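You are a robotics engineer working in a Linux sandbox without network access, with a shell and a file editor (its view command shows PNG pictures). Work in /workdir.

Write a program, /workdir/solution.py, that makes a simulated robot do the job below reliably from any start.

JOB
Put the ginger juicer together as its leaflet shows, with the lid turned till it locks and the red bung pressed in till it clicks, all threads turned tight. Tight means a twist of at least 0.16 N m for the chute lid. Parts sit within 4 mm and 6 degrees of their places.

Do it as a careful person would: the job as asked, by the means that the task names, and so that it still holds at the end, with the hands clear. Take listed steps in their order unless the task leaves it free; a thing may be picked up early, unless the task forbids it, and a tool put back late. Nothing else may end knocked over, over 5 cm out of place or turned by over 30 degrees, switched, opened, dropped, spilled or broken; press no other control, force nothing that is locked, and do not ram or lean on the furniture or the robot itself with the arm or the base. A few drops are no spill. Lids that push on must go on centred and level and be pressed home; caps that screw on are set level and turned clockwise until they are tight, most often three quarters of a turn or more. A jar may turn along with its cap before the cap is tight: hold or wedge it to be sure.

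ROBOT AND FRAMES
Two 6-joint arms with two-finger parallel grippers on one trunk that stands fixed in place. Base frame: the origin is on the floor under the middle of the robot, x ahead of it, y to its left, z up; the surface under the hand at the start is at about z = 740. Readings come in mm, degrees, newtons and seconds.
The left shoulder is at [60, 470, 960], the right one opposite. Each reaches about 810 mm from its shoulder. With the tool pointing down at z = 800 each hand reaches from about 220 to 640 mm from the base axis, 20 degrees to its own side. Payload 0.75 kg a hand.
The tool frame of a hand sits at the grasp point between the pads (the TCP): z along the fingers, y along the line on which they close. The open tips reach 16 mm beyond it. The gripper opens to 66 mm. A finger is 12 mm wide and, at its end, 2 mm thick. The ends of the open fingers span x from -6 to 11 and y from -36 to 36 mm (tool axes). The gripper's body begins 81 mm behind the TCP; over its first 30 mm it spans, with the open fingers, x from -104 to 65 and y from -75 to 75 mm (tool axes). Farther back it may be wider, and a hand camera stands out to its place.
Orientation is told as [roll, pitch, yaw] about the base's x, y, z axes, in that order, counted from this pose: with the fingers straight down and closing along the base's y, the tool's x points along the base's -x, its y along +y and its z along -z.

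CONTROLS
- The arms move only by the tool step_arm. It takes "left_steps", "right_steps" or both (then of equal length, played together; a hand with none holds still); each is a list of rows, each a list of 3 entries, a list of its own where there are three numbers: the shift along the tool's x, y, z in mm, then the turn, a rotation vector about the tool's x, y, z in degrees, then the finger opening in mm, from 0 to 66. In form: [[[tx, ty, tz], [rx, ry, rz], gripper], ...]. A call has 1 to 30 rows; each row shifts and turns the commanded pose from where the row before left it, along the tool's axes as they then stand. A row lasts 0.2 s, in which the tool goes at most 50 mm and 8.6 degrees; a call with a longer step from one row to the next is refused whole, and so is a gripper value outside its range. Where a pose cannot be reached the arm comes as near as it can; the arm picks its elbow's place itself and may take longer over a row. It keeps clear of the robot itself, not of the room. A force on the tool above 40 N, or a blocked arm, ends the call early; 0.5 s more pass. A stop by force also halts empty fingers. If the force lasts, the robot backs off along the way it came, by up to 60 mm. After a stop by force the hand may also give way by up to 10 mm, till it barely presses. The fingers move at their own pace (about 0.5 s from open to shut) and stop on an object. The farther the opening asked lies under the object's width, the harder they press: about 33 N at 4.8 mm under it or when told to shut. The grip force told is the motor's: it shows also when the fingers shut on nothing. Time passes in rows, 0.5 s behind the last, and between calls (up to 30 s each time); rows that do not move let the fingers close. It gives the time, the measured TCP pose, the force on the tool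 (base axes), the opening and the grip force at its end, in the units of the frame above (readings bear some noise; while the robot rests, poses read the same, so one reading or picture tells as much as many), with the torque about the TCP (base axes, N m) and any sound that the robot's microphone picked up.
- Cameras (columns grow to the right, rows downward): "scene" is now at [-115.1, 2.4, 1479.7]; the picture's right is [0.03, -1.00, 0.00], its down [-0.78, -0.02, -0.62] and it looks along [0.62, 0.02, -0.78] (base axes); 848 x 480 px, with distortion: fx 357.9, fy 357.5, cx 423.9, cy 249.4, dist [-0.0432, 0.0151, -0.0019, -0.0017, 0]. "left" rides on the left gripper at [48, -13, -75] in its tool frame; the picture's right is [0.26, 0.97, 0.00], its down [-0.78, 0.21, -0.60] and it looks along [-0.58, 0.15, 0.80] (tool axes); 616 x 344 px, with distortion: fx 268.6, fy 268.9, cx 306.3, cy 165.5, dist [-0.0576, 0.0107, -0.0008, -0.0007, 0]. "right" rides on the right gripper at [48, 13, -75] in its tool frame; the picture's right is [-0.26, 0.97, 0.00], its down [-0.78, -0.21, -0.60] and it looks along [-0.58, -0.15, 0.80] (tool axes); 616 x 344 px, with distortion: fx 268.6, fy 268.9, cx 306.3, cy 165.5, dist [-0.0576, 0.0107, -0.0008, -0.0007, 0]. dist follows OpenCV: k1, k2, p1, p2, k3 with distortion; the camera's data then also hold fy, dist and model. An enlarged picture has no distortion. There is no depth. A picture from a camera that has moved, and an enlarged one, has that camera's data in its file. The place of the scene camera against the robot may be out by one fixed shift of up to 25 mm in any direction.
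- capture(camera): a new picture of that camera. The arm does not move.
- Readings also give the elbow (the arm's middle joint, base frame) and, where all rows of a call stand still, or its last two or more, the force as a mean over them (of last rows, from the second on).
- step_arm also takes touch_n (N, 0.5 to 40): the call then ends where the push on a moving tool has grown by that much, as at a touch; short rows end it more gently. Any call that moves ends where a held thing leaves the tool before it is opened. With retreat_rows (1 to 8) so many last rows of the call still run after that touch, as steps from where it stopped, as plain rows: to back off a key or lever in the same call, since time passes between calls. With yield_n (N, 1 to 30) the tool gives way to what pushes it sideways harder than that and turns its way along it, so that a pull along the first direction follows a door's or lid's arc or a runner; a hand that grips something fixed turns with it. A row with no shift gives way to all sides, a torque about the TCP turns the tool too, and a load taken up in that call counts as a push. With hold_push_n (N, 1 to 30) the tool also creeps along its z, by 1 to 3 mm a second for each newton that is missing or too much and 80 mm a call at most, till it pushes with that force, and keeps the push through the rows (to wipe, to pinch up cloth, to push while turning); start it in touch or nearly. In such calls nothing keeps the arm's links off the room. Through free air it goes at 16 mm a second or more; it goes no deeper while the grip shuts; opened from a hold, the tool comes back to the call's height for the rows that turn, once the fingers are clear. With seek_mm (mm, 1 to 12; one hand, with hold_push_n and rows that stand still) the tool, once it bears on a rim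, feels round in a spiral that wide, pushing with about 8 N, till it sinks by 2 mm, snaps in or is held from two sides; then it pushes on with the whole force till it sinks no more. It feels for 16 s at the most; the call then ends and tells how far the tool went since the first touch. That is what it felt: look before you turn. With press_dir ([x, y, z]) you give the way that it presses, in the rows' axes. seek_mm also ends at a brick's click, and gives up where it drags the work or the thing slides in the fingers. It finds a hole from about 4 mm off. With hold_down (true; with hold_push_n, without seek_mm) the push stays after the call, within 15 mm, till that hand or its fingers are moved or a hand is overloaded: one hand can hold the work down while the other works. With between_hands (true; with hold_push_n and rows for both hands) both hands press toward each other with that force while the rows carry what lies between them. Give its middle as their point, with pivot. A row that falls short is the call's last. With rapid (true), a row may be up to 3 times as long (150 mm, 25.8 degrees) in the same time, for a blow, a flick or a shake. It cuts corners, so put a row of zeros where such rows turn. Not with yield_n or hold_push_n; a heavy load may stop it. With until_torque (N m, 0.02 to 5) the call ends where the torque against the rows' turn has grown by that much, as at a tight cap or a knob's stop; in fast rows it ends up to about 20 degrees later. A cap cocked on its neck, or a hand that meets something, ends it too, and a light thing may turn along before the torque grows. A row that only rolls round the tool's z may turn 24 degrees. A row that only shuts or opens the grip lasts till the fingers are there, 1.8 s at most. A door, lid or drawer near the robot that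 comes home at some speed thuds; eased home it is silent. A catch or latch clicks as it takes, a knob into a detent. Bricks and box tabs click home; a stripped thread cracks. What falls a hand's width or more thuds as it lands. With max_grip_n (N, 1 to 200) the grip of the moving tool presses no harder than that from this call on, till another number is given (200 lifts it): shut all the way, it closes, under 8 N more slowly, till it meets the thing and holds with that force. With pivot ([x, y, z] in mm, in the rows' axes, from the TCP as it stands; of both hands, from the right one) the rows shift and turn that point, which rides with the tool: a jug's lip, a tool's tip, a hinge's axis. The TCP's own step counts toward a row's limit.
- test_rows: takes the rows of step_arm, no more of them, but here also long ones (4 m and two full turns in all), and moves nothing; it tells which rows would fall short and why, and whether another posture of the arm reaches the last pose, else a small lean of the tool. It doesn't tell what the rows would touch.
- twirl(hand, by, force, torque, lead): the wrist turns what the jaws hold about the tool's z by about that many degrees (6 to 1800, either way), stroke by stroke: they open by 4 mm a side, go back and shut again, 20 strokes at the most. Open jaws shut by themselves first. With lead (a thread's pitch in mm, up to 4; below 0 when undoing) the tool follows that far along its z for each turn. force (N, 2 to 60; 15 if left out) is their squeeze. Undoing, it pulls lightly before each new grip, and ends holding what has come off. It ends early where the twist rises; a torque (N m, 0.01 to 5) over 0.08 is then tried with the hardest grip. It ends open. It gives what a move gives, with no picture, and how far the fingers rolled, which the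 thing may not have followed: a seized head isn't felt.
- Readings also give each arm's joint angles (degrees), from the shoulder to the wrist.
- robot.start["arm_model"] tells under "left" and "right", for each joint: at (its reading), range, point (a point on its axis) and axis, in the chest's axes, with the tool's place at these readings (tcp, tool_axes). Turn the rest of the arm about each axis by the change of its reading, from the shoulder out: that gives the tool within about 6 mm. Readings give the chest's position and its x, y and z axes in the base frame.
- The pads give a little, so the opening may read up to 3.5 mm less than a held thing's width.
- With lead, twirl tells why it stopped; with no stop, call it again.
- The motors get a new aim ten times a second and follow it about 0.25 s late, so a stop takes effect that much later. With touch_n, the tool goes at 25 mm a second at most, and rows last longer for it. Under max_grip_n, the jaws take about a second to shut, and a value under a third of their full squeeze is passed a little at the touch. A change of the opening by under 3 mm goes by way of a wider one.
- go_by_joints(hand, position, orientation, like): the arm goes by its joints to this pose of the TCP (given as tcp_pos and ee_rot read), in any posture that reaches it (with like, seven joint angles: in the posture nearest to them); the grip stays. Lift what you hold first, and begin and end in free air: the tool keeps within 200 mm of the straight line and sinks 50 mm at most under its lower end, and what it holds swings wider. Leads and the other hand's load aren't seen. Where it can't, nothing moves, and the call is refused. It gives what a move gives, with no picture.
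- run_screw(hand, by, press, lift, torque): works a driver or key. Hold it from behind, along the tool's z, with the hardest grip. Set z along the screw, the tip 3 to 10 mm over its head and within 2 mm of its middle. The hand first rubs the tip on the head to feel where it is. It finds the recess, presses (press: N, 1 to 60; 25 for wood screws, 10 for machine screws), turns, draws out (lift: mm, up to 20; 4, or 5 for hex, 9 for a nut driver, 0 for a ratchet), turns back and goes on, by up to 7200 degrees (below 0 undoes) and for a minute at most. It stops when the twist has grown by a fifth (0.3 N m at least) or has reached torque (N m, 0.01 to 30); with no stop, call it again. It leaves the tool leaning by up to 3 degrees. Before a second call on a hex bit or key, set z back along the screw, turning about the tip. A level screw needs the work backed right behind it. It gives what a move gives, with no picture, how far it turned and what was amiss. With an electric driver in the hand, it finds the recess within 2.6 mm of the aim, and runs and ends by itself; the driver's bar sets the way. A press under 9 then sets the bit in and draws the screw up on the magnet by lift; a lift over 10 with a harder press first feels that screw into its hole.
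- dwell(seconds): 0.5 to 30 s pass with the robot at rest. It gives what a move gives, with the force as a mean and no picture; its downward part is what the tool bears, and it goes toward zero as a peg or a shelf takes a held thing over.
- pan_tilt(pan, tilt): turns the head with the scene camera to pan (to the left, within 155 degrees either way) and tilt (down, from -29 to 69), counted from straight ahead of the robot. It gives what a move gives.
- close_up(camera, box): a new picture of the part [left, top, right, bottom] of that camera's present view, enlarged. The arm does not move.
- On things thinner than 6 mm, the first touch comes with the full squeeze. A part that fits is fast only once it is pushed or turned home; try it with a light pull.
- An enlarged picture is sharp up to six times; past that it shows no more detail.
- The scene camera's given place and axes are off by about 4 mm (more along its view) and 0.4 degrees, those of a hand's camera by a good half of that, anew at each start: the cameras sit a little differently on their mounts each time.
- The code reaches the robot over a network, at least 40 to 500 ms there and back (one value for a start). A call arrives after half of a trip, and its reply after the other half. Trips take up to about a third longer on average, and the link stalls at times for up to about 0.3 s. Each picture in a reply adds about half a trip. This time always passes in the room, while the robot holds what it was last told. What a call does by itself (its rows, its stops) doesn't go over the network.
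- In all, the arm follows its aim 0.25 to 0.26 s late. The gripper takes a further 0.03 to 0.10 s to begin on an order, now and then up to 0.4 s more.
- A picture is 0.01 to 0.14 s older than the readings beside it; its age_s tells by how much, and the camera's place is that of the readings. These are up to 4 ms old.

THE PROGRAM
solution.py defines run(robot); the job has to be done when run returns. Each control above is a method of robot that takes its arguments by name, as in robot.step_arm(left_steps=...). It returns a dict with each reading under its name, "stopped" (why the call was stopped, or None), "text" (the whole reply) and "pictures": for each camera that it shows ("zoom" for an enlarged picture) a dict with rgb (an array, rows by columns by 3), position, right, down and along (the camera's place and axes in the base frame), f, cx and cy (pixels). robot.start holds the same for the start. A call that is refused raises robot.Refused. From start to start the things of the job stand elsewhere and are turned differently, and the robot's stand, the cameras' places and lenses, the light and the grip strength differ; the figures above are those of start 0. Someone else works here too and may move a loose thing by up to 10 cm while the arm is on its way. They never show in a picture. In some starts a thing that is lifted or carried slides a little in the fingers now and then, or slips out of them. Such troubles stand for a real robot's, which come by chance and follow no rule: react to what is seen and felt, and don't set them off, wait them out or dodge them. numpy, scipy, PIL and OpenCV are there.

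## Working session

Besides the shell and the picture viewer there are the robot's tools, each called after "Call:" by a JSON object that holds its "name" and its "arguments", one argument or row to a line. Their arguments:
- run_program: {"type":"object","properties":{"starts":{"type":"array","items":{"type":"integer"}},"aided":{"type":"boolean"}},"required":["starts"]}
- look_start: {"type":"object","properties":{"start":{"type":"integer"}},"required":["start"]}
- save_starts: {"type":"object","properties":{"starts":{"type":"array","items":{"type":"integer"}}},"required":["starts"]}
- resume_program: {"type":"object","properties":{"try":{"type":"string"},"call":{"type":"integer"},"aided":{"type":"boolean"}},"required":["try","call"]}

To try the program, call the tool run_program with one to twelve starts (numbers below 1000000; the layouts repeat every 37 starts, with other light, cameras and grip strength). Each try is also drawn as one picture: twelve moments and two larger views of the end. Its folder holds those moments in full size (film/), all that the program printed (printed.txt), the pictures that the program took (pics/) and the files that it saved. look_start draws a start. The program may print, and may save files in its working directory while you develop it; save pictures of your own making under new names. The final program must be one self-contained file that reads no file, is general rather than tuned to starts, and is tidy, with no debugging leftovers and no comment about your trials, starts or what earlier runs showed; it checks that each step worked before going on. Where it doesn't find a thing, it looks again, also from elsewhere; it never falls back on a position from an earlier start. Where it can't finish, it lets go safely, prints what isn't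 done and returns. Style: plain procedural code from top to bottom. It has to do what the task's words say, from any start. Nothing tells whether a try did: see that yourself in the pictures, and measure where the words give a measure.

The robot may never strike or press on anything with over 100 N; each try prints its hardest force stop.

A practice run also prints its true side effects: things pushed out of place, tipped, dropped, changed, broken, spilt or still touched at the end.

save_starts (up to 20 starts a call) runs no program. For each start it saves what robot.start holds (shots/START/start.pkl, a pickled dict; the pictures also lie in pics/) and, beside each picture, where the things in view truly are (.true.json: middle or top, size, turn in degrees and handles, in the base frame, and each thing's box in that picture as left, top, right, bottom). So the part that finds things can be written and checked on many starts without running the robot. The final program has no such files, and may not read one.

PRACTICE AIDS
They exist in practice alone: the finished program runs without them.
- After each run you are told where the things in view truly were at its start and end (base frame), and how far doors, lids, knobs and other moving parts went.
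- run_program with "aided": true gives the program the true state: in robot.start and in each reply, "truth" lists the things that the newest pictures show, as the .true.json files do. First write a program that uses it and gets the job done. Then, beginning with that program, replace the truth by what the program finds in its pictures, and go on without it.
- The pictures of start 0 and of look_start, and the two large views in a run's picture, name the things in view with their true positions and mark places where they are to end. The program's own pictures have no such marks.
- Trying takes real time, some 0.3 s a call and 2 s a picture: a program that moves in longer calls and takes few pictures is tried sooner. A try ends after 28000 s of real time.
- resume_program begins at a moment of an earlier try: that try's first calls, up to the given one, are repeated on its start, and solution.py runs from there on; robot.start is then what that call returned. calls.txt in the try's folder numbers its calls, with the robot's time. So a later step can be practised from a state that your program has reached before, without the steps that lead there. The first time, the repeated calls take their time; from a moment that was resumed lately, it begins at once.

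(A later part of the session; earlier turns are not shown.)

```bash
cd /workdir; cat src/65_survey.py src/68_finding.py
```

```text
# ---------------------------------------------------------------- surveying the table

WORK_AREA = np.array([[190.0, -590.0, TABLE_Z], [835.0, 590.0, TABLE_Z + 110]])
MOSAIC_F = 1050.0
SURE = 0.68
YAWS = {'base': range(0, 360, 10), 'bowl': range(0, 360, 12), 'leaflet': range(-24, 25, 4), 'auger': range(0, 360, 90)}


def table_view(job):
    """One sharp view of the whole table, joined from enlarged pictures of the head's camera."""
    wide = job['scene']
    corners = np.stack(np.meshgrid(*WORK_AREA.T), -1).reshape(-1, 3)
    size = np.array(wide['image'].shape[1::-1])
    pixels = np.clip(project(wide, corners)[0], 0, size)
    low, high, tile = pixels.min(0), pixels.max(0), size / 3.0
    columns, rows = (np.linspace(a, b - t, int(np.ceil((b - a - 14) / (t - 14)))) for a, b, t in zip(low, high, tile))
    flat = dict(wide, f=np.full(2, MOSAIC_F), c=np.zeros(2), dist=np.zeros(5))
    pixels = project(flat, corners)[0]
    flat['c'], size = -pixels.min(0), np.ptp(pixels, axis=0).astype(int)
    total = np.zeros((size[1], size[0], 4), np.float32)
    for left, top in [(left, top) for top in rows for left in columns]:
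        reply = job['robot'].close_up(camera='scene', box=[left, top, left + tile[0], top + tile[1]])
        piece = view_of(reply['pictures']['zoom'])
        scale = flat['f'] / piece['f']
        placing = np.c_[np.diag(scale), flat['c'] - PIXEL_CENTRE - scale * (piece['c'] - PIXEL_CENTRE)]
        weight = np.outer(*[np.minimum(np.arange(n), np.arange(n)[::-1]).clip(0, 20) for n in piece['image'].shape[:2]])
        layers = np.dstack([piece['image'] * weight[..., None], weight]).astype(np.float32)
        total += cv2.warpAffine(layers, placing, tuple(size.tolist()))
    flat['image'] = total[..., :3] / np.maximum(total[..., 3:], 1e-3)
    flat['screens'] = [body for arm in job['arms'].values() for body in arm_bodies(arm)]
    return flat


def pixels_at(view, layer, points):
    """What a layer of the view holds where these points show, and whether they do show."""
    pixels, depth = project(view, points.reshape(-1, 3))
    shown = in_picture(view, pixels, depth)
    column, row = np.where(shown[:, None], pixels + 0.5, 0).astype(int).T
    return layer[row, column].reshape(points.shape[:-1] + layer.shape[2:]), shown.reshape(points.shape[:-1])


def ground_grid(pitch):
    axes = [np.arange(low, high, pitch) for low, high in WORK_AREA.T[:2]]
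    return np.stack(np.meshgrid(*axes, [BOARD_Z], indexing='ij'), -1)[:, :, 0]


def find_board(job, view):
    """Find the wooden board on the white table, and by its known size the height and lean of the head's camera."""
    grid, options = ground_grid(4.0), []
    middle = grid.mean((0, 1))
    inner, outer = (tuple(((BOARD_HALF + band) / 2).astype(int).tolist()) for band in (0, 24))
    for yaw in np.arange(-15, 15.1, 1.5):
        places = middle + (grid - middle) @ about_z(-yaw)
        colour = pixels_at(view, view['image'], places)[0] + 6
        warmth = np.log(colour[..., 0] / colour[..., 2])
        wood = (np.abs(warmth - np.percentile(warmth, 20) - 0.44) < 0.22).astype(np.float32)
        merit = 2 * cv2.boxFilter(wood, -1, inner, normalize=False) - 1.5 * cv2.boxFilter(wood, -1, outer, normalize=False)
        options.append((merit.max(), frame(places.reshape(-1, 3)[merit.argmax()] - 12 * UP, about_z(yaw - 90))))
    board, before = dict(shape=SHAPES['board'], T=max(options, key=lambda option: option[0])[1]), view['T']
    for mm, degrees in ((12, 1.0), (2, 0.3)):
        share = fit([view], [board], [freedom([view], view['T'][:3, 3], [0.01, 0.01, mm], [0.4, 0.4, 0.01]),
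                                      freedom([board], board['T'][:3, 3], [mm, mm, 0.01], [0.01, 0.01, degrees])], guesses=200)[0][0]
    if share < 0.4:
        raise Trouble('the board is not to be seen')
    job['things']['board'], job['scene shift'] = board, view['T'] @ inverse(before)
    job['scene']['T'] = view['T']


# Brightness, redness and yellowness of each material against the board's wood (logarithms), and how much they vary.
TONES = {'wood': ((-0.1, 0.04, 0.0), (0.3, 0.08, 0.09)), 'white': ((-0.02, -0.11, -0.24), (0.35, 0.07, 0.08)),
         'grey': ((-0.33, -0.09, -0.23), (0.22, 0.07, 0.08)), 'steel': ((-0.2, -0.07, -0.18), (0.4, 0.1, 0.12)),
         'clear': ((-0.31, -0.11, -0.24), (0.18, 0.08, 0.08)), 'mesh': ((-0.4, 0.0, -0.08), (0.25, 0.11, 0.16)),
         'dark': ((-1.35, -0.04, -0.18), (0.6, 0.13, 0.17)), 'green': ((-0.38, -0.6, 0.38), (0.5, 0.22, 0.22)),
         'red': ((-0.8, 0.8, -0.06), (0.4, 0.25, 0.17)), 'orange': ((-0.38, 0.38, 0.52), (0.35, 0.16, 0.3)),
         'brown': ((-0.9, 0.28, 0.17), (0.3, 0.13, 0.19))}
TONES['fork'] = TONES['dark']


def read_materials(job, view):
    """Add to a view, in per cent, how much each pixel looks like each material and like an edge of each direction."""
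    smooth = cv2.GaussianBlur(view['image'], (0, 0), 0.8) + 6
    grid = ground_grid(12.0).reshape(-1, 3)
    colour, shown = pixels_at(view, smooth, grid[ground_under(job, grid) == BOARD_Z])
    if shown.sum() < 20:
        raise Trouble('the board is not to be seen')
    colour = colour[shown]
    warmth = np.log(colour[:, 0] / colour[:, 2])
    wood = np.median(colour[colour[:, 1] * warmth.clip(0, 0.5) >= np.median(colour[:, 1] * warmth.clip(0, 0.5))], axis=0)
    tone = np.log(smooth / wood) @ np.float32([[0, 1, 0], [1, -1, 1], [0, 0, -1]])
    layers = view['layers'] = np.zeros(tone.shape[:2] + (len(TONES) + DIRECTIONS,), np.uint8)
    for k, (mean, spread) in enumerate(np.float32(list(TONES.values()))):
        layers[..., k] = 100 * np.exp(-0.5 * (((tone - mean) / spread) ** 2).sum(2)) + 0.5
    across, down = (cv2.Sobel(smooth, -1, *order, scale=0.25) for order in ((1, 0), (0, 1)))
    slopes = [np.linalg.norm(across * np.float32(np.cos(a)) + down * np.float32(np.sin(a)), axis=2)
              for a in np.arange(DIRECTIONS) * np.pi / DIRECTIONS]
    steepest = np.max(slopes, axis=0) + 1e-3
    power = np.maximum(steepest / np.sqrt(0.4 + smooth.mean(2) / 200) - 5, 0)
    for k, slope in enumerate(slopes, len(TONES)):
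        edge = power / (power + 14) * np.clip((slope / steepest - 0.75) / 0.2, 0, 1)
        layers[..., k] = 100 * cv2.GaussianBlur(cv2.dilate(edge, np.ones((3, 3))), (0, 0), 1.5) + 0.5


def covered_by(view, bodies):
    """Which pixels these bodies cover."""
    mask = np.zeros(view['image'].shape[:2], np.uint8)
    for body in bodies:
        for solid in body['shape']['solids']:
            pixels, depth = project(view, apply(body['T'], solid['skin'][:, :3]))
            if depth.min() > 20:
                cv2.fillConvexPoly(mask, cv2.convexHull(pixels.round().astype(np.int32)), 1)
    return mask > 0


def visible_skin(view, body, others, count):
    """Some surface points of a body that face the camera, and the layers of their materials."""
    T, form = body['T'], body['shape']
    chosen = np.random.default_rng(0).permutation(len(form['skin']))[:4 * count]
    skin = form['skin'][chosen]
    points = apply(T, skin[:, :3] + 0.3 * skin[:, 3:])
    keep = (unit(view['T'][:3, 3] - points) * (skin[:, 3:] @ T[:3, :3].T)).sum(1) > 0.3
    keep[keep] = in_picture(view, *project(view, points[keep]))
    opaque = dict(form, solids=[dict(solid, colour='grey') for solid in form['solids']])
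    keep[keep] = unhidden(view, points[keep], [dict(body, shape=opaque)] + others)
    return points[keep], np.array([list(TONES).index(colour) for colour in form['colours'][chosen][keep]], int)


def scan(view, layers, form, R, places):
    """How well a shape, turned by R, matches the view's layers at each of these nearby places."""
    anchor = places.mean(0)
    body = dict(shape=form, T=frame(anchor, R))
    edges, _, normals = edges_in(dict(view, screens=[]), body, most=260)
    skin, materials = visible_skin(view, body, [], 100)
    if min(len(edges), len(skin)) < 10:
        return np.zeros(len(places))
    points, kinds = np.vstack([skin, edges]), np.r_[materials, len(TONES) + direction_of(normals)]
    pixels = project(view, points)[0]
    moves = np.stack([project(view, points + 5 * e)[0] - project(view, points - 5 * e)[0] for e in np.eye(3)]) / 10
    column, row = (np.clip(pixels[:, k].astype(np.float32) + 0.5 + (places - anchor).astype(np.float32) @ moves[..., k].astype(np.float32),
                           0, layers.shape[1 - k] - 1).astype(np.int32) for k in (0, 1))
    values = layers.ravel()[(row * layers.shape[1] + column) * layers.shape[2] + kinds]
    return values @ np.r_[balanced(materials), balanced(kinds[len(skin):])] / 200


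def lying_poses(job, name, places, step=15):
    """The ways in which a part can lie or stand on its head: its turn, and its origin at each of the places."""
    points, tilts = SHAPES[name]['skin'][:, :3], np.arange(0, 181, 2)
    level = np.c_[places[:, :2], ground_under(job, places)]
    depths = np.array([((points - points.mean(0)) @ turn([tilt, 0, 0])[2]).min() for tilt in tilts])
    for tilt in tilts[(depths == maximum_filter(depths, 15)) & (tilts > 30)]:
        for yaw in range(0, 360, step) if tilt < 170 or name == 'bowl' else (0,):
            R = about_z(yaw) @ turn([tilt, 0, 0])
            yield R, level - (R @ SHAPES[name]['middle']) * [1, 1, 0] - (points @ R[2]).min() * UP


def standing_poses(job, name, places):
    """The ways in which a thing can stand on the board or the table, or lean from the one to the other."""
    points, board = SHAPES[name]['skin'][:, :3], job['things']['board']['T']
    foot = np.hypot(*points[points[:, 2] < 3, :2].T).max() * (name in PARTS)
    local = apply(inverse(board), places)[:, :2]
    beyond = local - np.clip(local, -BOARD_HALF + 6, BOARD_HALF - 6)
    gap, side = np.linalg.norm(beyond, axis=1) - 6, np.round(np.degrees(np.arctan2(*beyond.T[::-1])) / 45) % 8
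    level = np.c_[places[:, :2], np.where(gap < 1, BOARD_Z, TABLE_Z) + HOLDER_DEPTH * (name == 'bung')]
    for yaw in YAWS.get(name, (0,)):
        yield about_z(yaw), level[(gap < 1) | (gap > foot - 3)]
        for tilt in np.degrees(np.arcsin(np.minimum(12 / foot / np.array([1.1, 1.7]), 0.5))) if foot > 10 else ():
            for k in range(8):
                R = turn(np.cross(UP, board[:3, :3] @ heading(45 * k)) * tilt) @ about_z(yaw)
                leaning = places[(side == k) & (gap > -6) & (gap < foot + 4)]
                yield R, leaning * [1, 1, 0] + (TABLE_Z + foot * np.sin(np.radians(tilt))) * UP


def has_room(thing, others, slack):
    """Whether a thing neither lies inside another nor reaches through the leaflet."""
    points = surface([thing])[::5]
    near = [other for other in others
            if np.linalg.norm(middle_of(other) - middle_of(thing)) < other['shape']['reach'] + thing['shape']['reach']]
    return all(np.mean(gap_to(other['shape'], apply(inverse(other['T']), points))
                       < (2 if other['shape'] is SHAPES['leaflet'] else -slack)) <= 0.025 * slack for other in near)


def likely_poses(job, view, name, others, fallen, count=5):
    """The few resting poses in which a thing matches the view best."""
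    form, eye = SHAPES[name], view['T'][:3, 3]
    backdrop = [thing for thing in others if thing['shape'] is SHAPES['leaflet']]
    covered = covered_by(view, [thing for thing in others if thing['shape'] is not SHAPES['leaflet']] + view['screens'])
    covered[[0, -1]] = covered[:, [0, -1]] = True
    layers = np.where(covered[..., None], np.uint8(20), view['layers'])
    places = ground_grid(3.5 if form['reach'] < 80 else 7.0).reshape(-1, 3)
    middles = places + form['middle'][2] * UP * (not fallen) + form['middle'] * [1, 0, -0.6] * (name == 'leaflet')
    distance = np.linalg.norm(middles - eye, axis=1)
    keep = pixels_at(view, covered, middles)[1] & (places[:, 0] > DECK_X)
    keep[keep] = unhidden(view, middles[keep], backdrop)
    size = 2 * form['reach'] * view['f'][0] / np.median(distance[keep]) if keep.any() else 1
    colour = max(TONES, key=lambda colour: np.sum(form['colours'] == colour) * (0.01 if colour in ('white', 'mesh') else 1))
    area = cv2.boxFilter(view['layers'][..., list(TONES).index(colour)] * ~covered, cv2.CV_32F, (int(size) + 1,) * 2)
    keep &= pixels_at(view, area, middles)[0] > 6 * np.mean(form['colours'] == colour)
    found = []
    for R, origins in (lying_poses if fallen else standing_poses)(job, name, places[keep]):
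        cells = (origins[:, :2] // (0.17 * (eye[2] - BOARD_Z))) @ [1, 1000]
        for cell in np.unique(cells):
            near = origins[cells == cell]
            scores = scan(view, layers, form, R, near)
            for _ in range(3):
                found.append((scores.max(), frame(near[scores.argmax()], R)))
                scores[np.linalg.norm(near - near[scores.argmax()], axis=1) < form['reach']] = 0
    probes = form['skin'][::len(form['skin']) // 20, :3] * (1 if name in ('base', 'bowl', 'leaflet') else UP)
    chosen = []
    for score, T in sorted(found, key=lambda entry: -entry[0]):
        if len(chosen) == count or score < 0.24:
            break
        apart = [np.linalg.norm(apply(T, probes) - apply(other, probes), axis=1).max() for other in chosen]
        if min(apart, default=np.inf) > 0.35 * form['reach'] and has_room(dict(shape=form, T=T), others, 3):
            chosen.append(T)
            job.setdefault('scores', []).append(round(score, 2))  # dev
    return chosen


def likeness(view, thing, others):
    """From 0 to 1: how well the edges and colours in the view agree with a thing where it is thought to be."""
    share, count = support([view], [thing], others)[0]
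    points, materials = visible_skin(view, thing, others + view['screens'], 500)
    met = pixels_at(view, view['layers'], points)[0][np.arange(len(points)), materials] / 100
    numbers = np.bincount(materials, minlength=1)
    means = (np.bincount(materials, met, 1) + 1) / (numbers + 2)
    colour = np.exp(np.log(np.minimum(means / 0.5, 1)) @ numbers ** 0.25 / max((numbers ** 0.25).sum(), 1))
    return share * colour ** 0.6 * min(count / 40, 1)


def bring_to_rest(job, thing, eye):
    """Slide a thing along the line of sight till it just touches the board or the table."""
    board = job['things']['board']
    points = apply(thing['T'], np.vstack([thing['shape']['edges'][:, :3], thing['shape']['skin'][:, :3]]))
    points, ray = points[points[:, 2] < points[:, 2].min() + 16], unit(middle_of(thing) - eye)
    slides = np.arange(-20, 20, 0.5)
    gaps = np.array([min(gap_to(board['shape'], apply(inverse(board['T']), points + s * ray)).min(),
                         points[:, 2].min() + s * ray[2] - TABLE_Z) for s in slides])
    thing['T'] = raised(thing['T'], slides[np.argmin(np.abs(gaps) + 0.25 * np.abs(slides))], ray)


def refine(job, view, name, T, others):
    """A thing fitted to the view from a rough pose."""
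    thing, flat = dict(shape=SHAPES[name], T=T), T[2, 2] > 0.9999
    spin = {'base': 5, 'bowl': 6, 'leaflet': 3, 'auger': 40}.get(name, 0.01)
    if flat:
        mm = 2 + thing['shape']['reach'] / 60
        fit([view], [thing], [freedom([thing], T[:3, 3], [mm, mm, 0.01], [0.01, 0.01, spin])], others, 40)
        return thing
    for mm, degrees in ((3, 6), (1, 2)):
        fit([view], [thing], [freedom([thing], middle_of(thing), mm, [degrees, degrees, spin], thing['T'][:3, :3])], others, 40)
        bring_to_rest(job, thing, view['T'][:3, 3])
    return thing


def on_the_juicer(job, view, name, others):
    """Candidates for a part that has left the hand, and may have stayed on its seat or on the way down to it."""
    if name not in job['lifted'] or PARTS[name]['into'] not in ['base'] + job['mounted']:
        return []
    candidates = [dict(shape=SHAPES[name], T=raised(seat_of(job, name), height) @ frame(R=about_z(spin)))
                  for height in range(0, PARTS[name]['entry'] + 4, 9) for spin in ((0, 180) if name == 'auger' else (0,))]
    for thing in candidates:
        fit([view], [thing], [freedom([thing], middle_of(thing), [1.5, 1.5, 3], [4, 4, 60 if name == 'auger' else 0.01])], others, 60)
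    return candidates


def merit_of(job, view, name, thing):
    others = others_than(job, name)
    return likeness(view, thing, others) if has_room(thing, others, 2) else 0.0


def search(job, view, names):
    """Search a view for things, first standing and then lying, and note those that are there."""
    things, candidates = job['things'], []
    for fallen in (False, True):
        for name in [name for name in names if name not in things and (name in PARTS or not fallen)]:
            t0 = time.time()  # dev
            others = others_than(job, name)
            own = [refine(job, view, name, T, others) for T in likely_poses(job, view, name, others, fallen)]
            own += [] if fallen else on_the_juicer(job, view, name, others)
            merits = [merit_of(job, view, name, thing) for thing in own]
            candidates += [(name, thing) for thing, merit in zip(own, merits) if merit > 0.3]
            job.setdefault('cands', []).extend((name, m, t['T'], time.time() - t0) for t, m in zip(own, merits))  # dev
            if not fallen and max(merits, default=0) > (0.3 if name == 'leaflet' else SURE):
                things[name] = own[np.argmax(merits)]
    while candidates:
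        merits = [merit_of(job, view, name, thing) * (name not in things) for name, thing in candidates]
        name, thing = candidates[np.argmax(merits)]
        if max(merits) < 0.55:
            break
        things[name] = dict(thing, doubtful=max(merits) < SURE)


# ---------------------------------------------------------------- keeping track of where things are

SEARCH_ORDER = ('base', 'leaflet', 'bowl', 'lid', 'pulp cup', 'strainer', 'juice cup', 'pusher', 'cage', 'auger', 'bung',
                'sieve', 'hopper')


def loose_parts(job):
    held = [arm['held'] for arm in job['arms'].values()]
    return [name for name in PARTS if name in job['things'] and name not in job['mounted'] + held]


def forget(job, name):
    """Forget where a part was, so that it is searched for anew."""
    job['things'].pop(name, None)
    if name == 'bung' and name not in job['lifted']:
        job['things'].pop('holder', None)
    for record in (job['mounted'], job['fastened']):
        if name in record:
            record.remove(name)
    for arm in job['arms'].values():
        if arm['held'] == name:
            arm['held'] = None


def add_holder(job):
    """A bung that stands upright is in its holder."""
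    things = job['things']
    if 'bung' in loose_parts(job) and things['bung']['T'][2, 2] > 0.9 and 'bung' not in job['lifted']:
        things['holder'] = dict(shape=SHAPES['holder'], T=things['bung']['T'] @ frame(-HOLDER_DEPTH * UP))


def follow_juicer(job, view):
    """Find the base, with all that is mounted on it, anew in a view."""
    juicer = [job['things'][name] for name in carried_by(job, 'base')]
    riding = [inverse(juicer[0]['T']) @ body['T'] for body in juicer]
    others = [thing for thing in others_than(job, None) if not any(thing is body for body in juicer)]

    def tried_at(T):
        for body, on_base in zip(juicer, riding):
            body['T'] = T @ on_base
        return fit([view], juicer, [play(job, 'base', 2.5)], others, 60)[0][0], juicer[0]['T']

    tries = [tried_at(juicer[0]['T'])]
    if tries[0][0] < 0.65:
        tries += [tried_at(refine(job, view, 'base', T, others)['T']) for T in likely_poses(job, view, 'base', others, False)]
        tried_at(max(tries, key=lambda entry: entry[0])[1])
    say('juicer', [round(t[0], 2) for t in tries])  # dev


def has_gone(job, view, name):
    """Whether a view clearly shows that a part is not where it was."""
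    thing, others = job['things'][name], others_than(job, name)
    share, count = support([view], [thing], others)[0]
    if name in job['mounted']:
        return count > 60 and share < 0.3
    return count > 30 and likeness(view, thing, others) < 0.5


def survey(job):
    """Look over the table from the head: keep what still is where it was, and search for the rest."""
    things = job['things']
    view = table_view(job)
    if 'board' in things:
        fit([view], [things['board']], [play(job, 'board', 10.0)], others_than(job, None), 200)
    else:
        find_board(job, view)
        read_materials(job, job['scene'])
        search(job, job['scene'], ['leaflet'])
    read_materials(job, view)
    if 'base' in things:
        follow_juicer(job, view)
    for name in loose_parts(job) + job['mounted']:
        if has_gone(job, view, name):
            say('gone', name)  # dev
            forget(job, name)
    search(job, view, SEARCH_ORDER)
    add_holder(job)
    report_survey(job, view)  # dev
    if 'base' not in things:
        raise Trouble('the base is not to be seen')


def shows(view, places, bodies):
    pixels, depth = project(view, places)
    shown = in_picture(view, pixels, depth, 0.15 * view['f'][0])
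    shown[shown] = unhidden(view, places[shown], bodies)
    return shown


def vantage(job, arm, places):
    """The joints from which a hand's camera, well above all things, sees these places best; its worth, and which it sees."""
    bodies = others_than(job, arm['held'])
    height = 90 + max(surface([body])[:, 2].max() for body in bodies if body['shape'] is not SHAPES['leaflet'])
    tree, options = obstacles(job, arm['held']), []
    for x, y in itertools.product(range(280, 641, 90), range(-450, 451, 100)):
        for azimuth, tilt in itertools.product(range(0, 360, 45), (-10, 15, 40)):
            T = frame([x, y, max(height, 990)], about_z(azimuth) @ about_y(tilt) @ TOOL_DOWN)
            q = joints_to(arm, T, -8)
            if q is not None:
                view = dict(arm['views'][0], T=T @ arm['camera'])
                worth = np.minimum(350 / np.linalg.norm(places - view['T'][:3, 3], axis=1), 1) ** 3
                options.append((worth @ shows(view, places, []), q, T, view, worth))
    best = (0.0, None, None)
    for hope, q, T, view, worth in sorted(options, key=lambda option: -option[0]):
        if hope > best[0] and clearance(job, tree, apply(T, np.vstack(hand_points(WIDEST))), 60.0) >= 60:
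            shown = shows(view, places, bodies + finger_bodies(T, WIDEST, FINGER_SCREENS))
            best = max(best, (worth @ shown, q, shown & (worth > 0.3)), key=lambda option: option[0])
    return best


def take_bearings(job, arm):
    """Learn from pictures of the table, taken high above it, how far a hand truly is from where it reads."""
    park(job, other_arm(job, arm))
    marks = [job['things'][name] for name in ['base'] + loose_parts(job)]
    places = np.vstack([surface([mark])[::60] + 8 * UP for mark in marks])
    for attempt in range(4):
        if arm['oriented']:
            return
        arm['error'], arm['doubt'] = np.zeros(30), np.diag(ERROR_PRIOR ** 2)
        arm['opening'] = arm['opening'] if arm['held'] else WIDEST
        chosen = places[np.random.default_rng(attempt).random(len(places)) < 0.5 ** attempt]
        travel(job, arm, vantage(job, arm, chosen)[1])
        arm['oriented'] = well_seen(look(job, arm), 'all', 0.62)
    if not arm['oriented']:
        raise Trouble('the %s hand does not find its bearings' % arm['hand'])


def hunt(job, name):
    """Look with the hands' cameras for a part: where it seemed to be, where the head does not see, and then everywhere."""
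    seemed = [(surface([job['things'].pop(name)])[::30] + 8 * UP, 1)] if name in job['things'] else []
    places = ground_grid(20.0).reshape(-1, 3) + 14 * UP
    tree = obstacles(job, None)
    places = places[(tree.query(places)[0] > 14) & (places[:, 0] > DECK_X)]
    hidden = ~shows(job['scene'], places, others_than(job, None))
    behind = ~unhidden(job['scene'], places, [job['things'][n] for n in ('leaflet',) if n in job['things']])
    for wanted, looks in seemed + [(places[hidden & ~behind], 3), (places[~behind], 3)]:
        for _ in range(looks):
            options = [(vantage(job, arm, wanted), arm) for arm in job['arms'].values()] if len(wanted) else []
            if not options or max(option[0][0] for option in options) < 1:
                break
            (_, q, shown), arm = max(options, key=lambda option: option[0][0])
            wanted = wanted[~shown]
            park(job, other_arm(job, arm))
            take_bearings(job, arm)
            arm['opening'] = arm['opening'] if arm['held'] else WIDEST
            travel(job, arm, q)
            if well_seen(look(job, arm), 'all', 0.45):
                read_materials(job, arm['views'][0])
                search(job, arm['views'][0], [name])
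                report_survey(job, arm['views'][0])  # dev
            if name in job['things']:
                return add_holder(job)
    raise Trouble('the %s is nowhere to be seen' % name)
```

```bash
cd /workdir; cat src/70_planning.py src/80_handling.py
```

```text
# ---------------------------------------------------------------- choosing grasps

TILTS = (-80, -73, -68, -62, -57, -50, -40, -30, -15, 0, 12, 22, 30, 37, 44, 50, 57, 62, 68, 73, 80)
AZIMUTHS = range(0, 360, 15)


def grasp_on(grip, azimuth, tilt):
    """The tool's pose in a part's frame; a positive tilt brings the hand's camera over the part."""
    radius, height, _, end = grip
    R = about_z(azimuth) @ about_y(tilt) @ TOOL_DOWN
    along_wall = -(tilt + 6) ** 3 / 20000 if radius else 0
    return frame([0, 0, height], np.diag([1, end, end])) @ frame(about_z(azimuth) @ [along_wall, radius, 0] - R @ PAD, R)


def opening_for(grip, letting_go=False):
    return min(WIDEST, grip[2] + (9 if letting_go else 20))


@functools.cache
def grasps_of(name):
    """All ways to hold a part, by grip, tilt and azimuth: the grips, the tool's poses, and what speaks against each."""
    grips = [(side * grip[0],) + grip[1:] for grip in PARTS[name]['grips'] for side in ((-1, 1) if grip[0] else (1,))]
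    poses = np.array([[[grasp_on(grip, azimuth, tilt) for azimuth in AZIMUTHS] for tilt in TILTS] for grip in grips])
    costs = np.full(poses.shape[:3], np.inf)
    for g, t, a in np.ndindex(costs.shape):
        pinched, tilt = grips[g][0] != 0, TILTS[t]
        if a and name != 'bowl':
            costs[g, t, a] = costs[g, t, 0]
        elif abs(tilt) < 60 or not pinched:
            if gap_to(SHAPES[name], apply(poses[g, t, a], hand_points(opening_for(grips[g]))[1])).min() > 5:
                costs[g, t, a] = ((tilt - 30) / 40) ** 2 + (tilt / 60) ** 4 + pinched * (1.5 * (grips[0][0] == 0) + (tilt / 48) ** 6)
    return grips, poses, costs


def stance(job, arm, tree, T, width, retreat, least=2.5):
    """What speaks against having the fingers at T and drawing them back from there, and the joints for T."""
    q = joints_to(arm, T)
    high = None if q is None else joints_to(arm, raised(T, 1, retreat))
    if high is None or np.abs(high - q).max() > 40:
        return np.inf, np.zeros(6)
    ends, body = hand_points(width)
    tips = clearance(job, tree, apply(T, ends), 12.0)
    rest = clearance(job, tree, np.vstack([apply(T, body), forearm_points(arm['hand'], q)]), 30.0) if tips > least else 0
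    if rest < 7:
        return np.inf, q
    spare = np.min([q - JOINT_LOW, JOINT_HIGH - q, high - JOINT_LOW, JOINT_HIGH - high], axis=0)
    cramp = (np.maximum(1 - spare / [20, 8, 22, 30, 20, 10], 0) ** 2).sum()
    return 2.5 * cramp + 2 * (1 - tips / 12) ** 2 + 4 * (1 - rest / 30) ** 2 + 0.3 * abs(q[3]) / 90, q


def stances(job, arm, tree, name, T, rise=45, letting_go=False):
    """For all ways to hold a part that is at T: the cost of the arm's stance, and its joints."""
    grips, poses, own = grasps_of(name)
    costs, joints, tools = np.full(own.shape, np.inf), np.zeros(own.shape + (6,)), T @ poses
    wrists = tools[..., :3, 3] - HAND_LENGTH * tools[..., :3, 2] - SHOULDER[arm['hand']]
    hopeful = (tools[..., 2, 2] < -0.15) & (np.abs(tools[..., 2, 1]) < 0.6) & (np.linalg.norm(wrists, axis=-1) < 630)
    for g, t, a in np.argwhere(hopeful & (own < np.inf)):
        tool = tools[g, t, a]
        cost, joints[g, t, a] = stance(job, arm, tree, tool, opening_for(grips[g], letting_go), rise * way_out(tool))
        costs[g, t, a] = cost + 3 * tool[2, 1] ** 2
    return costs, joints


def swing_cost(turned):
    return (turned[..., 3] / 140) ** 4 + (turned[..., 5] / 200) ** 4


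def spin_fits(job, name, spins, on_seat):
    """With which of these turns about its own axis a part can be left: the bowl has a lug, the auger a hexagon."""
    spins, thing = np.asarray(spins), job['things'][name]
    if name == 'bowl':
        return spins == 0
    if name != 'auger' or not on_seat:
        return np.ones(spins.shape, bool)
    if thing.get('keyed') and not thing['misfits']:
        return spins % 60 == 0
    return (np.abs(wrap(6 * (spins[..., None] - thing.get('misfits', [])[-2:]))) > 6 * 14).all(-1)


def best_move(job, arm, name, taking, leaving, on_seat):
    """The best pairing of a stance for taking a part with one for leaving it."""
    grips, poses, own = grasps_of(name)
    costs = (own + taking[0])[..., None] + leaving[0][:, :, None, :] + swing_cost(taking[1][:, :, :, None] - leaving[1][:, :, None, :])
    costs = np.where(spin_fits(job, name, -np.subtract.outer(AZIMUTHS, AZIMUTHS), on_seat), costs, np.inf)
    g, t, a, _ = np.unravel_index(costs.argmin(), costs.shape)
    return dict(cost=costs.min(), arm=arm, grip=grips[g], grasp=poses[g, t, a])


def seat_of(job, name):
    """Where a part belongs now: on the axis of the part that takes it; the auger also has to meet the shaft."""
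    base, into = job['things']['base']['T'], PARTS[name]['into']
    T = base @ frame(PARTS[name]['seat'])
    if name == 'bung':
        T[:3, 3] = apply(job['things'][into]['T'], PARTS[name]['seat'] - PARTS[into]['seat'])
    elif into != 'base':
        axis = job['things'][into]['T']
        mouth = apply(axis, [0, 0, T[2, 3] + PARTS[name]['entry'] - axis[2, 3]])[:2]
        T[:2, 3] += (mouth - T[:2, 3]) * (0.4 if name == 'auger' else 1)
    return T


def rise_from_seat(name):
    return PARTS[name]['entry'] + 18 - PARTS[name]['fall']


def free_spots(job, name, lying, count):
    """Poses on the board, between the arms, in which a part can be left to be taken anew; the best come first."""
    board, form = job['things']['board']['T'], SHAPES[name]
    grid = np.stack(np.meshgrid(*[np.arange(-half + 30, half - 29, 12) for half in BOARD_HALF], [12.0]), -1)
    places = apply(board, grid.reshape(-1, 3))
    others = cKDTree(surface(others_than(job, name))[:, :2])
    farthest = np.max([np.linalg.norm((places - at)[:, :2], axis=1) for at in SHOULDER.values()], axis=0)
    standing = [(about_z(yaw), places) for yaw in (range(0, 360, 45) if name == 'bowl' else (0,))]
    spots = []
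    for R, origins in lying_poses(job, name, places, 30) if lying else standing:
        points = form['skin'][:, :3] @ R.T
        rim, foot = (p[ConvexHull(p[:, :2], qhull_options='QJ').vertices] for p in (points, points[points[:, 2] < points[:, 2].min() + 6]))
        rim = np.vstack([rim[::1 + len(rim) // 24], points[::len(points) // 12]])
        room = others.query((origins[:, None] + rim)[..., :2], distance_upper_bound=60)[0].min(1)
        on_board = (np.abs(apply(inverse(board), origins[:, None] + foot)[..., :2]) < BOARD_HALF - 6).all((1, 2))
        merit = np.where(on_board & (room > 14), 2.5 * np.minimum(room, 50) - np.maximum(farthest, 560), -np.inf)
        for rank in range(count):
            if merit.max() > -np.inf:
                spots.append((merit.max() - 100 * rank, frame(origins[merit.argmax()], R)))
                merit[np.linalg.norm(places - places[merit.argmax()], axis=1) < 55] = -np.inf
    return [T for _, T in sorted(spots, key=lambda spot: -spot[0])]


def plan_move(job, name, to_seat):
    """The next move for a part: to its seat, or to a spot from which it gets there more easily."""
    arms, tree, T = job['arms'].values(), obstacles(job, name), job['things'][name]['T']
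    seat = raised(seat_of(job, name), PARTS[name]['fall'])
    goals = [([stances(job, arm, tree, name, seat, rise_from_seat(name), True) for arm in arms], None, 0.0)]

    def cheapest(here, goals):
        moves = [dict(best_move(job, arm, name, *pair, spot is None), spot=spot, onward=onward)
                 for there, spot, onward in goals for arm, *pair in zip(arms, here, there)]
        moves = [dict(move, cost=move['cost'] * (1 if move['spot'] is None else 0.5) + move['onward']) for move in moves]
        return min(moves, key=lambda move: move['cost'])

    taking = [stances(job, arm, tree, name, T) for arm in arms]
    best, enough = cheapest(taking, goals) if to_seat else dict(cost=np.inf), 4.5
    for lying in (False, True) if T[2, 2] < 0.7 else (False,):
        for spot in free_spots(job, name, lying, 3 if lying or name == 'bowl' else 6):
            if best['cost'] < enough:
                break
            there = [stances(job, arm, tree, name, spot) for arm in arms]
            goal = (there, spot, cheapest(there, goals if lying else goals[:1])['cost'] + 2.0)
            best, enough = min(best, cheapest(taking, [goal]), key=lambda move: move['cost']), enough + 0.2
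            if not lying and goal[2] < np.inf:
                goals.append(goal)
    if best['cost'] == np.inf:
        raise Trouble('no hand can take the %s to its place' % name)
    return best


def best_spin(job, arm, spot, spins=range(0, 360, 5)):
    """The turn about its own axis with which the held part is best left on a spot (None for its seat), and its cost."""
    name = arm['held']
    T, rise = (raised(seat_of(job, name), PARTS[name]['fall']), rise_from_seat(name)) if spot is None else (spot, 30)
    tree, options = obstacles(job, name), [(np.inf, 0)]
    for spin in itertools.compress(spins, spin_fits(job, name, spins, spot is None)):
        tool = T @ frame(R=about_z(spin)) @ arm['grasp']
        cost, q = stance(job, arm, tree, tool, opening_for(arm['grip'], True), rise * way_out(tool), 1.0)
        options.append((cost + 3 * tool[2, 1] ** 2 + swing_cost(q - arm['q']), spin))
    return min(options)


# ---------------------------------------------------------------- taking and placing

def depth_of(thing, tool, grip, out):
    """How far the fingers have to draw back from a grasp to be clear of the part."""
    points = surface([thing])
    aside = np.linalg.norm(np.cross(points - apply(tool, PAD), out), axis=1)
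    near = points[aside < aside.min() + grip[2] / 2 + 14]
    return max((near @ out).max() - (apply(tool, hand_points(opening_for(grip))[0]) @ out).min(), 0.0)


def hover(job, arm, T, out, heights):
    """Travel to the first of these heights over T that the arm reaches; it is the way back from there on."""
    for height in heights:
        q = joints_to(arm, raised(T, height, out), 4)
        if q is not None:
            travel(job, arm, q)
            arm['exit'] = raised(T, height, out)
            return
    raise Trouble('a pose is out of reach')


def withdraw(job, arm):
    """Draw the hand back the way it came in."""
    T, arm['exit'] = arm['exit'], None
    if T is not None:
        glide(job, arm, T, 7)


def lose(job, name, why):
    if name in PARTS:
        forget(job, name)
    raise Trouble('the %s %s' % (name, why))


def sight(job, arm, name):
    """Look at a part that is to be taken. Tells whether it lies as it was thought to."""
    thing = job['things'][name]
    before, fallen = thing['T'], thing['T'][2, 2] < 0.7
    seen = look(job, arm, middle_of(thing) if fallen else None, **{name: 2.0})
    if well_seen(seen, 'all', 0.45) and (fallen or not well_seen(seen, name, 0.7)):
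        flipped = thing['T'] @ frame(2 * thing['shape']['middle'] * UP, np.diag([1, -1, -1]))
        if refit(job, arm['views'], name, [thing['T'], flipped] if fallen else [before], 3.5, 7) > 0.6:
            seen = look(job, arm, **{name: 1.0})
    if not well_seen(seen, name, 0.6):
        arm['oriented'] = well_seen(seen, 'all', 0.3)
        lose(job, name, 'is not where it was')
    for other in loose_parts(job):
        if other in seen and seen[other][0] < 0.3 and seen[other][1] > 60:
            lose(job, other, 'is not where it was')
    turned = lacks_key(job, name) and find_key(job, arm['views'][0])
    return not turned and angle_between(before[:3, 2], thing['T'][:3, 2]) < 25


def is_empty(arm):
    return arm['width'] < max(0.5 * arm['grip'][2] - 5, 0.3)


def sits_between_pads(arm, seen, share):
    pads = [PAD + [x, side * arm['width'] / 2, z] for x in (-4, 4) for side in (-1, 1) for z in (-8, 0, 4)]
    return well_seen(seen, arm['held'], share) and gap_to(SHAPES[arm['held']], apply(arm['grasp'], pads)).min() < 3.5


def check_hold(job, arm, from_head=None, **loose):
    """Look, make sure that the part still is in the hand, and note whether it is sure how it sits there."""
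    name = arm['held']
    seen = look(job, arm, from_head, **loose)
    if not sits_between_pads(arm, seen, 0.55 if name in ('bowl', 'auger') else 0.7):
        set_fingers(job, arm, 0)
        if not is_empty(arm):
            look(job, arm, middle_of(job['things'][name]))
            fit_held(job, arm, arm['views'], (0, -20, 20, -45, 45))
            seen = look(job, arm, from_head, **loose)
    arm['sure'] = sits_between_pads(arm, seen, 0.48)
    if is_empty(arm) or not arm['sure']: say('hold', arm['width'], seen.get(name))  # dev
    if is_empty(arm):
        lose(job, name, 'is not in the hand')
    return seen


def approach(job, name, move):
    """Bring the open hand over a thing, as for the planned grasp."""
    arm, thing, grip = move['arm'], job['things'][name], move['grip']
    park(job, other_arm(job, arm))
    take_bearings(job, arm)
    tool = thing['T'] @ move['grasp']
    depth = depth_of(thing, tool, grip, way_out(tool))
    arm['opening'] = WIDEST if lacks_key(job, name) else opening_for(grip)
    hover(job, arm, tool, way_out(tool), [depth + 28, depth + 18, depth + 9])


def seize(job, name, move):
    """Lower the fingers round a thing and shut them."""
    arm, thing, grip, grasp = move['arm'], job['things'][name], move['grip'], move['grasp']
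    out = way_out(thing['T'] @ grasp)
    depth = depth_of(thing, thing['T'] @ grasp, grip, out)
    if arm['opening'] > opening_for(grip):
        set_fingers(job, arm, opening_for(grip))
    settle(job, arm, raised(thing['T'] @ grasp, depth + 5, out), within=2.0)
    if not well_seen(look(job, arm, **{name: 0.7}), name):
        lose(job, name, 'is not where it was')
    tool = thing['T'] @ grasp
    arm['exit'] = raised(tool, depth + 9, out)
    settle(job, arm, raised(tool, depth + 3, out), within=1.0 if arm['opening'] == WIDEST else 1.6)
    glide(job, arm, tool, 5)
    for _ in range(3):
        if 1.8 < np.linalg.norm(miss(arm, tool, PAD)) < 9:
            nudge(job, arm, tool)
    say('take miss', miss(arm, tool, PAD))  # dev
    if miss(arm, tool, PAD) @ out > 5:
        raise Trouble('the fingers do not get round the %s' % name)
    held = inverse(thing['T']) @ true_pose(arm)
    arm['grip'], arm['grasp'] = grip, held @ frame([0, apply(inverse(held), grasp[:3, 3])[1], 0])
    set_fingers(job, arm, 0)
    say('width', arm['width'])  # dev
    if is_empty(arm):
        lose(job, name, 'is not between the fingers')


def lift(job, arm, name):
    """Lift a part that the fingers are shut on, clear of what it stands on or in."""
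    on_juicer = np.linalg.norm((job['things'][name]['T'] - seat_of(job, name))[:2, 3]) < 15
    rises = [PARTS[name]['entry'] + more for more in (18, 8)] if on_juicer else [30, 20, 12]
    rise = next((rise for rise in rises if joints_to(arm, raised(true_pose(arm), rise), 4) is not None), rises[-1])
    arm['held'], arm['exit'] = name, None
    job['lifted'].add(name)
    glide(job, arm, raised(true_pose(arm), rise), 6)
    check_hold(job, arm)
    if lacks_key(job, name) and find_key(job, arm['views'][0]):
        arm['grasp'] = inverse(job['things'][name]['T']) @ true_pose(arm)


def choose_place(job, arm, to_seat, spot):
    """Where the held part is to be left, as it now sits in the hand: as planned if that can be done, else on a free spot.

    None stands for its seat.
    """
    name = arm['held']
    if spot is not None and best_spin(job, arm, spot)[0] < np.inf:
        return spot
    if to_seat and arm['sure'] and best_spin(job, arm, None)[0] < np.inf:
        return None
    for lying in (False, True):
        options = [(best_spin(job, arm, T, range(0, 360, 15))[0], T) for T in free_spots(job, name, lying, 6)]
        if options and min(cost for cost, _ in options) < np.inf:
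            return min(options, key=lambda option: option[0])[1]
    raise Trouble('there is no place to leave the %s' % name)


def hand_for(arm, T, height):
    """Where the hand is when the part that it holds is so high over T."""
    return raised(T @ arm['grasp'], height)


def foot_of(arm):
    return inverse(arm['grasp'])[:3, 3]


def too_high(arm, T, height):
    return miss(arm, hand_for(arm, T, height), foot_of(arm))[2]


def line_up(job, arm, place, entry, fall, loose):
    """Bring the held part over its place and start it into what takes it. Tells whether it went in."""
    hover(job, arm, hand_for(arm, place(), entry), UP, [20, 13, 7])
    for height in (entry + 7, entry + 3):
        seen = check_hold(job, arm, apply(place(), entry * UP) if loose else None, **loose)
        if loose and (seen['all'][0] < 0.5 or (seen['base'][0] < 0.4 and seen['base'][1] > 150)):
            arm['oriented'] = seen['all'][0] > 0.5
            raise Trouble('the juicer is not where it was')
        if loose and not arm['sure']:
            raise Trouble('the %s has shifted in the hand' % arm['held'])
        settle(job, arm, hand_for(arm, place(), height), foot_of(arm), within=2.0 if height > entry + 5 or not loose else 0.9)
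        say('hover miss', miss(arm, hand_for(arm, place(), height), foot_of(arm)))  # dev
    arm['exit'] = hand_for(arm, place(), entry + 10)
    if entry - fall < 15:
        return True
    glide(job, arm, hand_for(arm, place(), entry - 9), 4)
    look(job, arm)
    say('entry miss', miss(arm, hand_for(arm, place(), entry - 9), foot_of(arm)))  # dev
    return too_high(arm, place(), entry - 9) < 7.5


def set_down(job, arm, T, fall):
    """Lower the held part till it is as near to T as it is let fall. Tells whether it got there."""
    if too_high(arm, T, fall) > 7:
        glide(job, arm, hand_for(arm, T, fall), 4)
    for beyond in (0.5, 2.0, 4.0):
        if 0.7 + 0.4 * fall < too_high(arm, T, fall) < 16 - 4 * beyond:
            nudge(job, arm, hand_for(arm, T, fall - beyond), False)
    look(job, arm)
    say('seat miss', arm['held'], miss(arm, hand_for(arm, T, fall), foot_of(arm)))  # dev
    return too_high(arm, T, fall) < 3.5 + 0.1 * fall


def let_go(job, arm, T):
    """Open the fingers and draw them off the part, which is to come to rest at T."""
    name, tool = arm['held'], true_pose(arm)
    thing, out = job['things'][name], way_out(tool)
    released, thing['T'], arm['held'] = thing['T'], T, None
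    set_fingers(job, arm, opening_for(arm['grip'], True))
    depth = depth_of(dict(thing, T=released), tool, arm['grip'], out)
    rise = next((depth + more for more in (22, 14) if joints_to(arm, raised(tool, depth + more, out), 4) is not None), depth + 6)
    arm['exit'] = raised(tool, rise, out)
    withdraw(job, arm)
    return released


def is_seated(job, name):
    T, seat = job['things'][name]['T'], seat_of(job, name)
    off = apply(inverse(seat), T[:3, 3])
    if np.linalg.norm(off) < 30: say('seated?', name, off, angle_between(T[:3, 2], UP))  # dev
    return (np.hypot(*off[:2]) < 3.8 and -3 - PARTS[name]['sinks'] < off[2] < 2.8
            and angle_between(T[:3, 2], UP) < (9 if name == 'bung' else 4.5))


def put(job, arm, to_seat, spot=None):
    """Set the held part on its seat, or on a spot of the board, let go and see how it has come to rest."""
    name = arm['held']
    info, spot = PARTS[name], choose_place(job, arm, to_seat, spot)
    entry, fall, loose = (info['entry'], info['fall'], under(name)) if spot is None else (0, 0, {})
    spins = range(0, 360, 5)

    def place():
        return (seat_of(job, name) if spot is None else spot) @ frame(R=about_z(spin))

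    for _ in range(3):
        cost, spin = best_spin(job, arm, spot, spins)
        if cost == np.inf:
            raise Trouble('the hand cannot bring the %s to its place' % name)
        if line_up(job, arm, place, entry, fall, loose):
            if set_down(job, arm, place(), fall) or spot is not None:
                break
            job['things'][name].setdefault('misfits', []).append(spin)
        withdraw(job, arm)
        spins = [other for other in spins if abs(other - spin) > 5 or name == 'bowl']
    else:
        raise Trouble('the %s does not go down' % name)
    rest = place()
    released = let_go(job, arm, rest)
    job['mounted'] += [name] * (spot is None)
    look(job, arm, middle_of(job['things'][name]), **{name: 1.0}, **loose)
    share = refit(job, arm['views'], name, [job['things'][name]['T'], released], *((1.0, 1.5) if spot is None else (2.5, 4)))
    if share < 0.5:
        lose(job, name, 'has not stayed where it was put')
    if spot is None and not is_seated(job, name):
        job['mounted'].remove(name)


def move_part(job, name, to_seat=True):
    """One move of a part towards its seat; onto it only if that is asked for."""
    for arm in job['arms'].values():
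        if arm['held']:
            take_bearings(job, arm)
            return put(job, arm, to_seat and arm['held'] == name)
    if name not in job['things']:
        hunt(job, name)
    move = plan_move(job, name, to_seat)
    report_plan(job, name, move)  # dev
    arm = move['arm']
    approach(job, name, move)
    if not sight(job, arm, name):
        withdraw(job, arm)
    elif is_seated(job, name):
        job['mounted'].append(name)
        withdraw(job, arm)
    else:
        seize(job, name, move)
        lift(job, arm, name)
        put(job, arm, to_seat, move['spot'])
```

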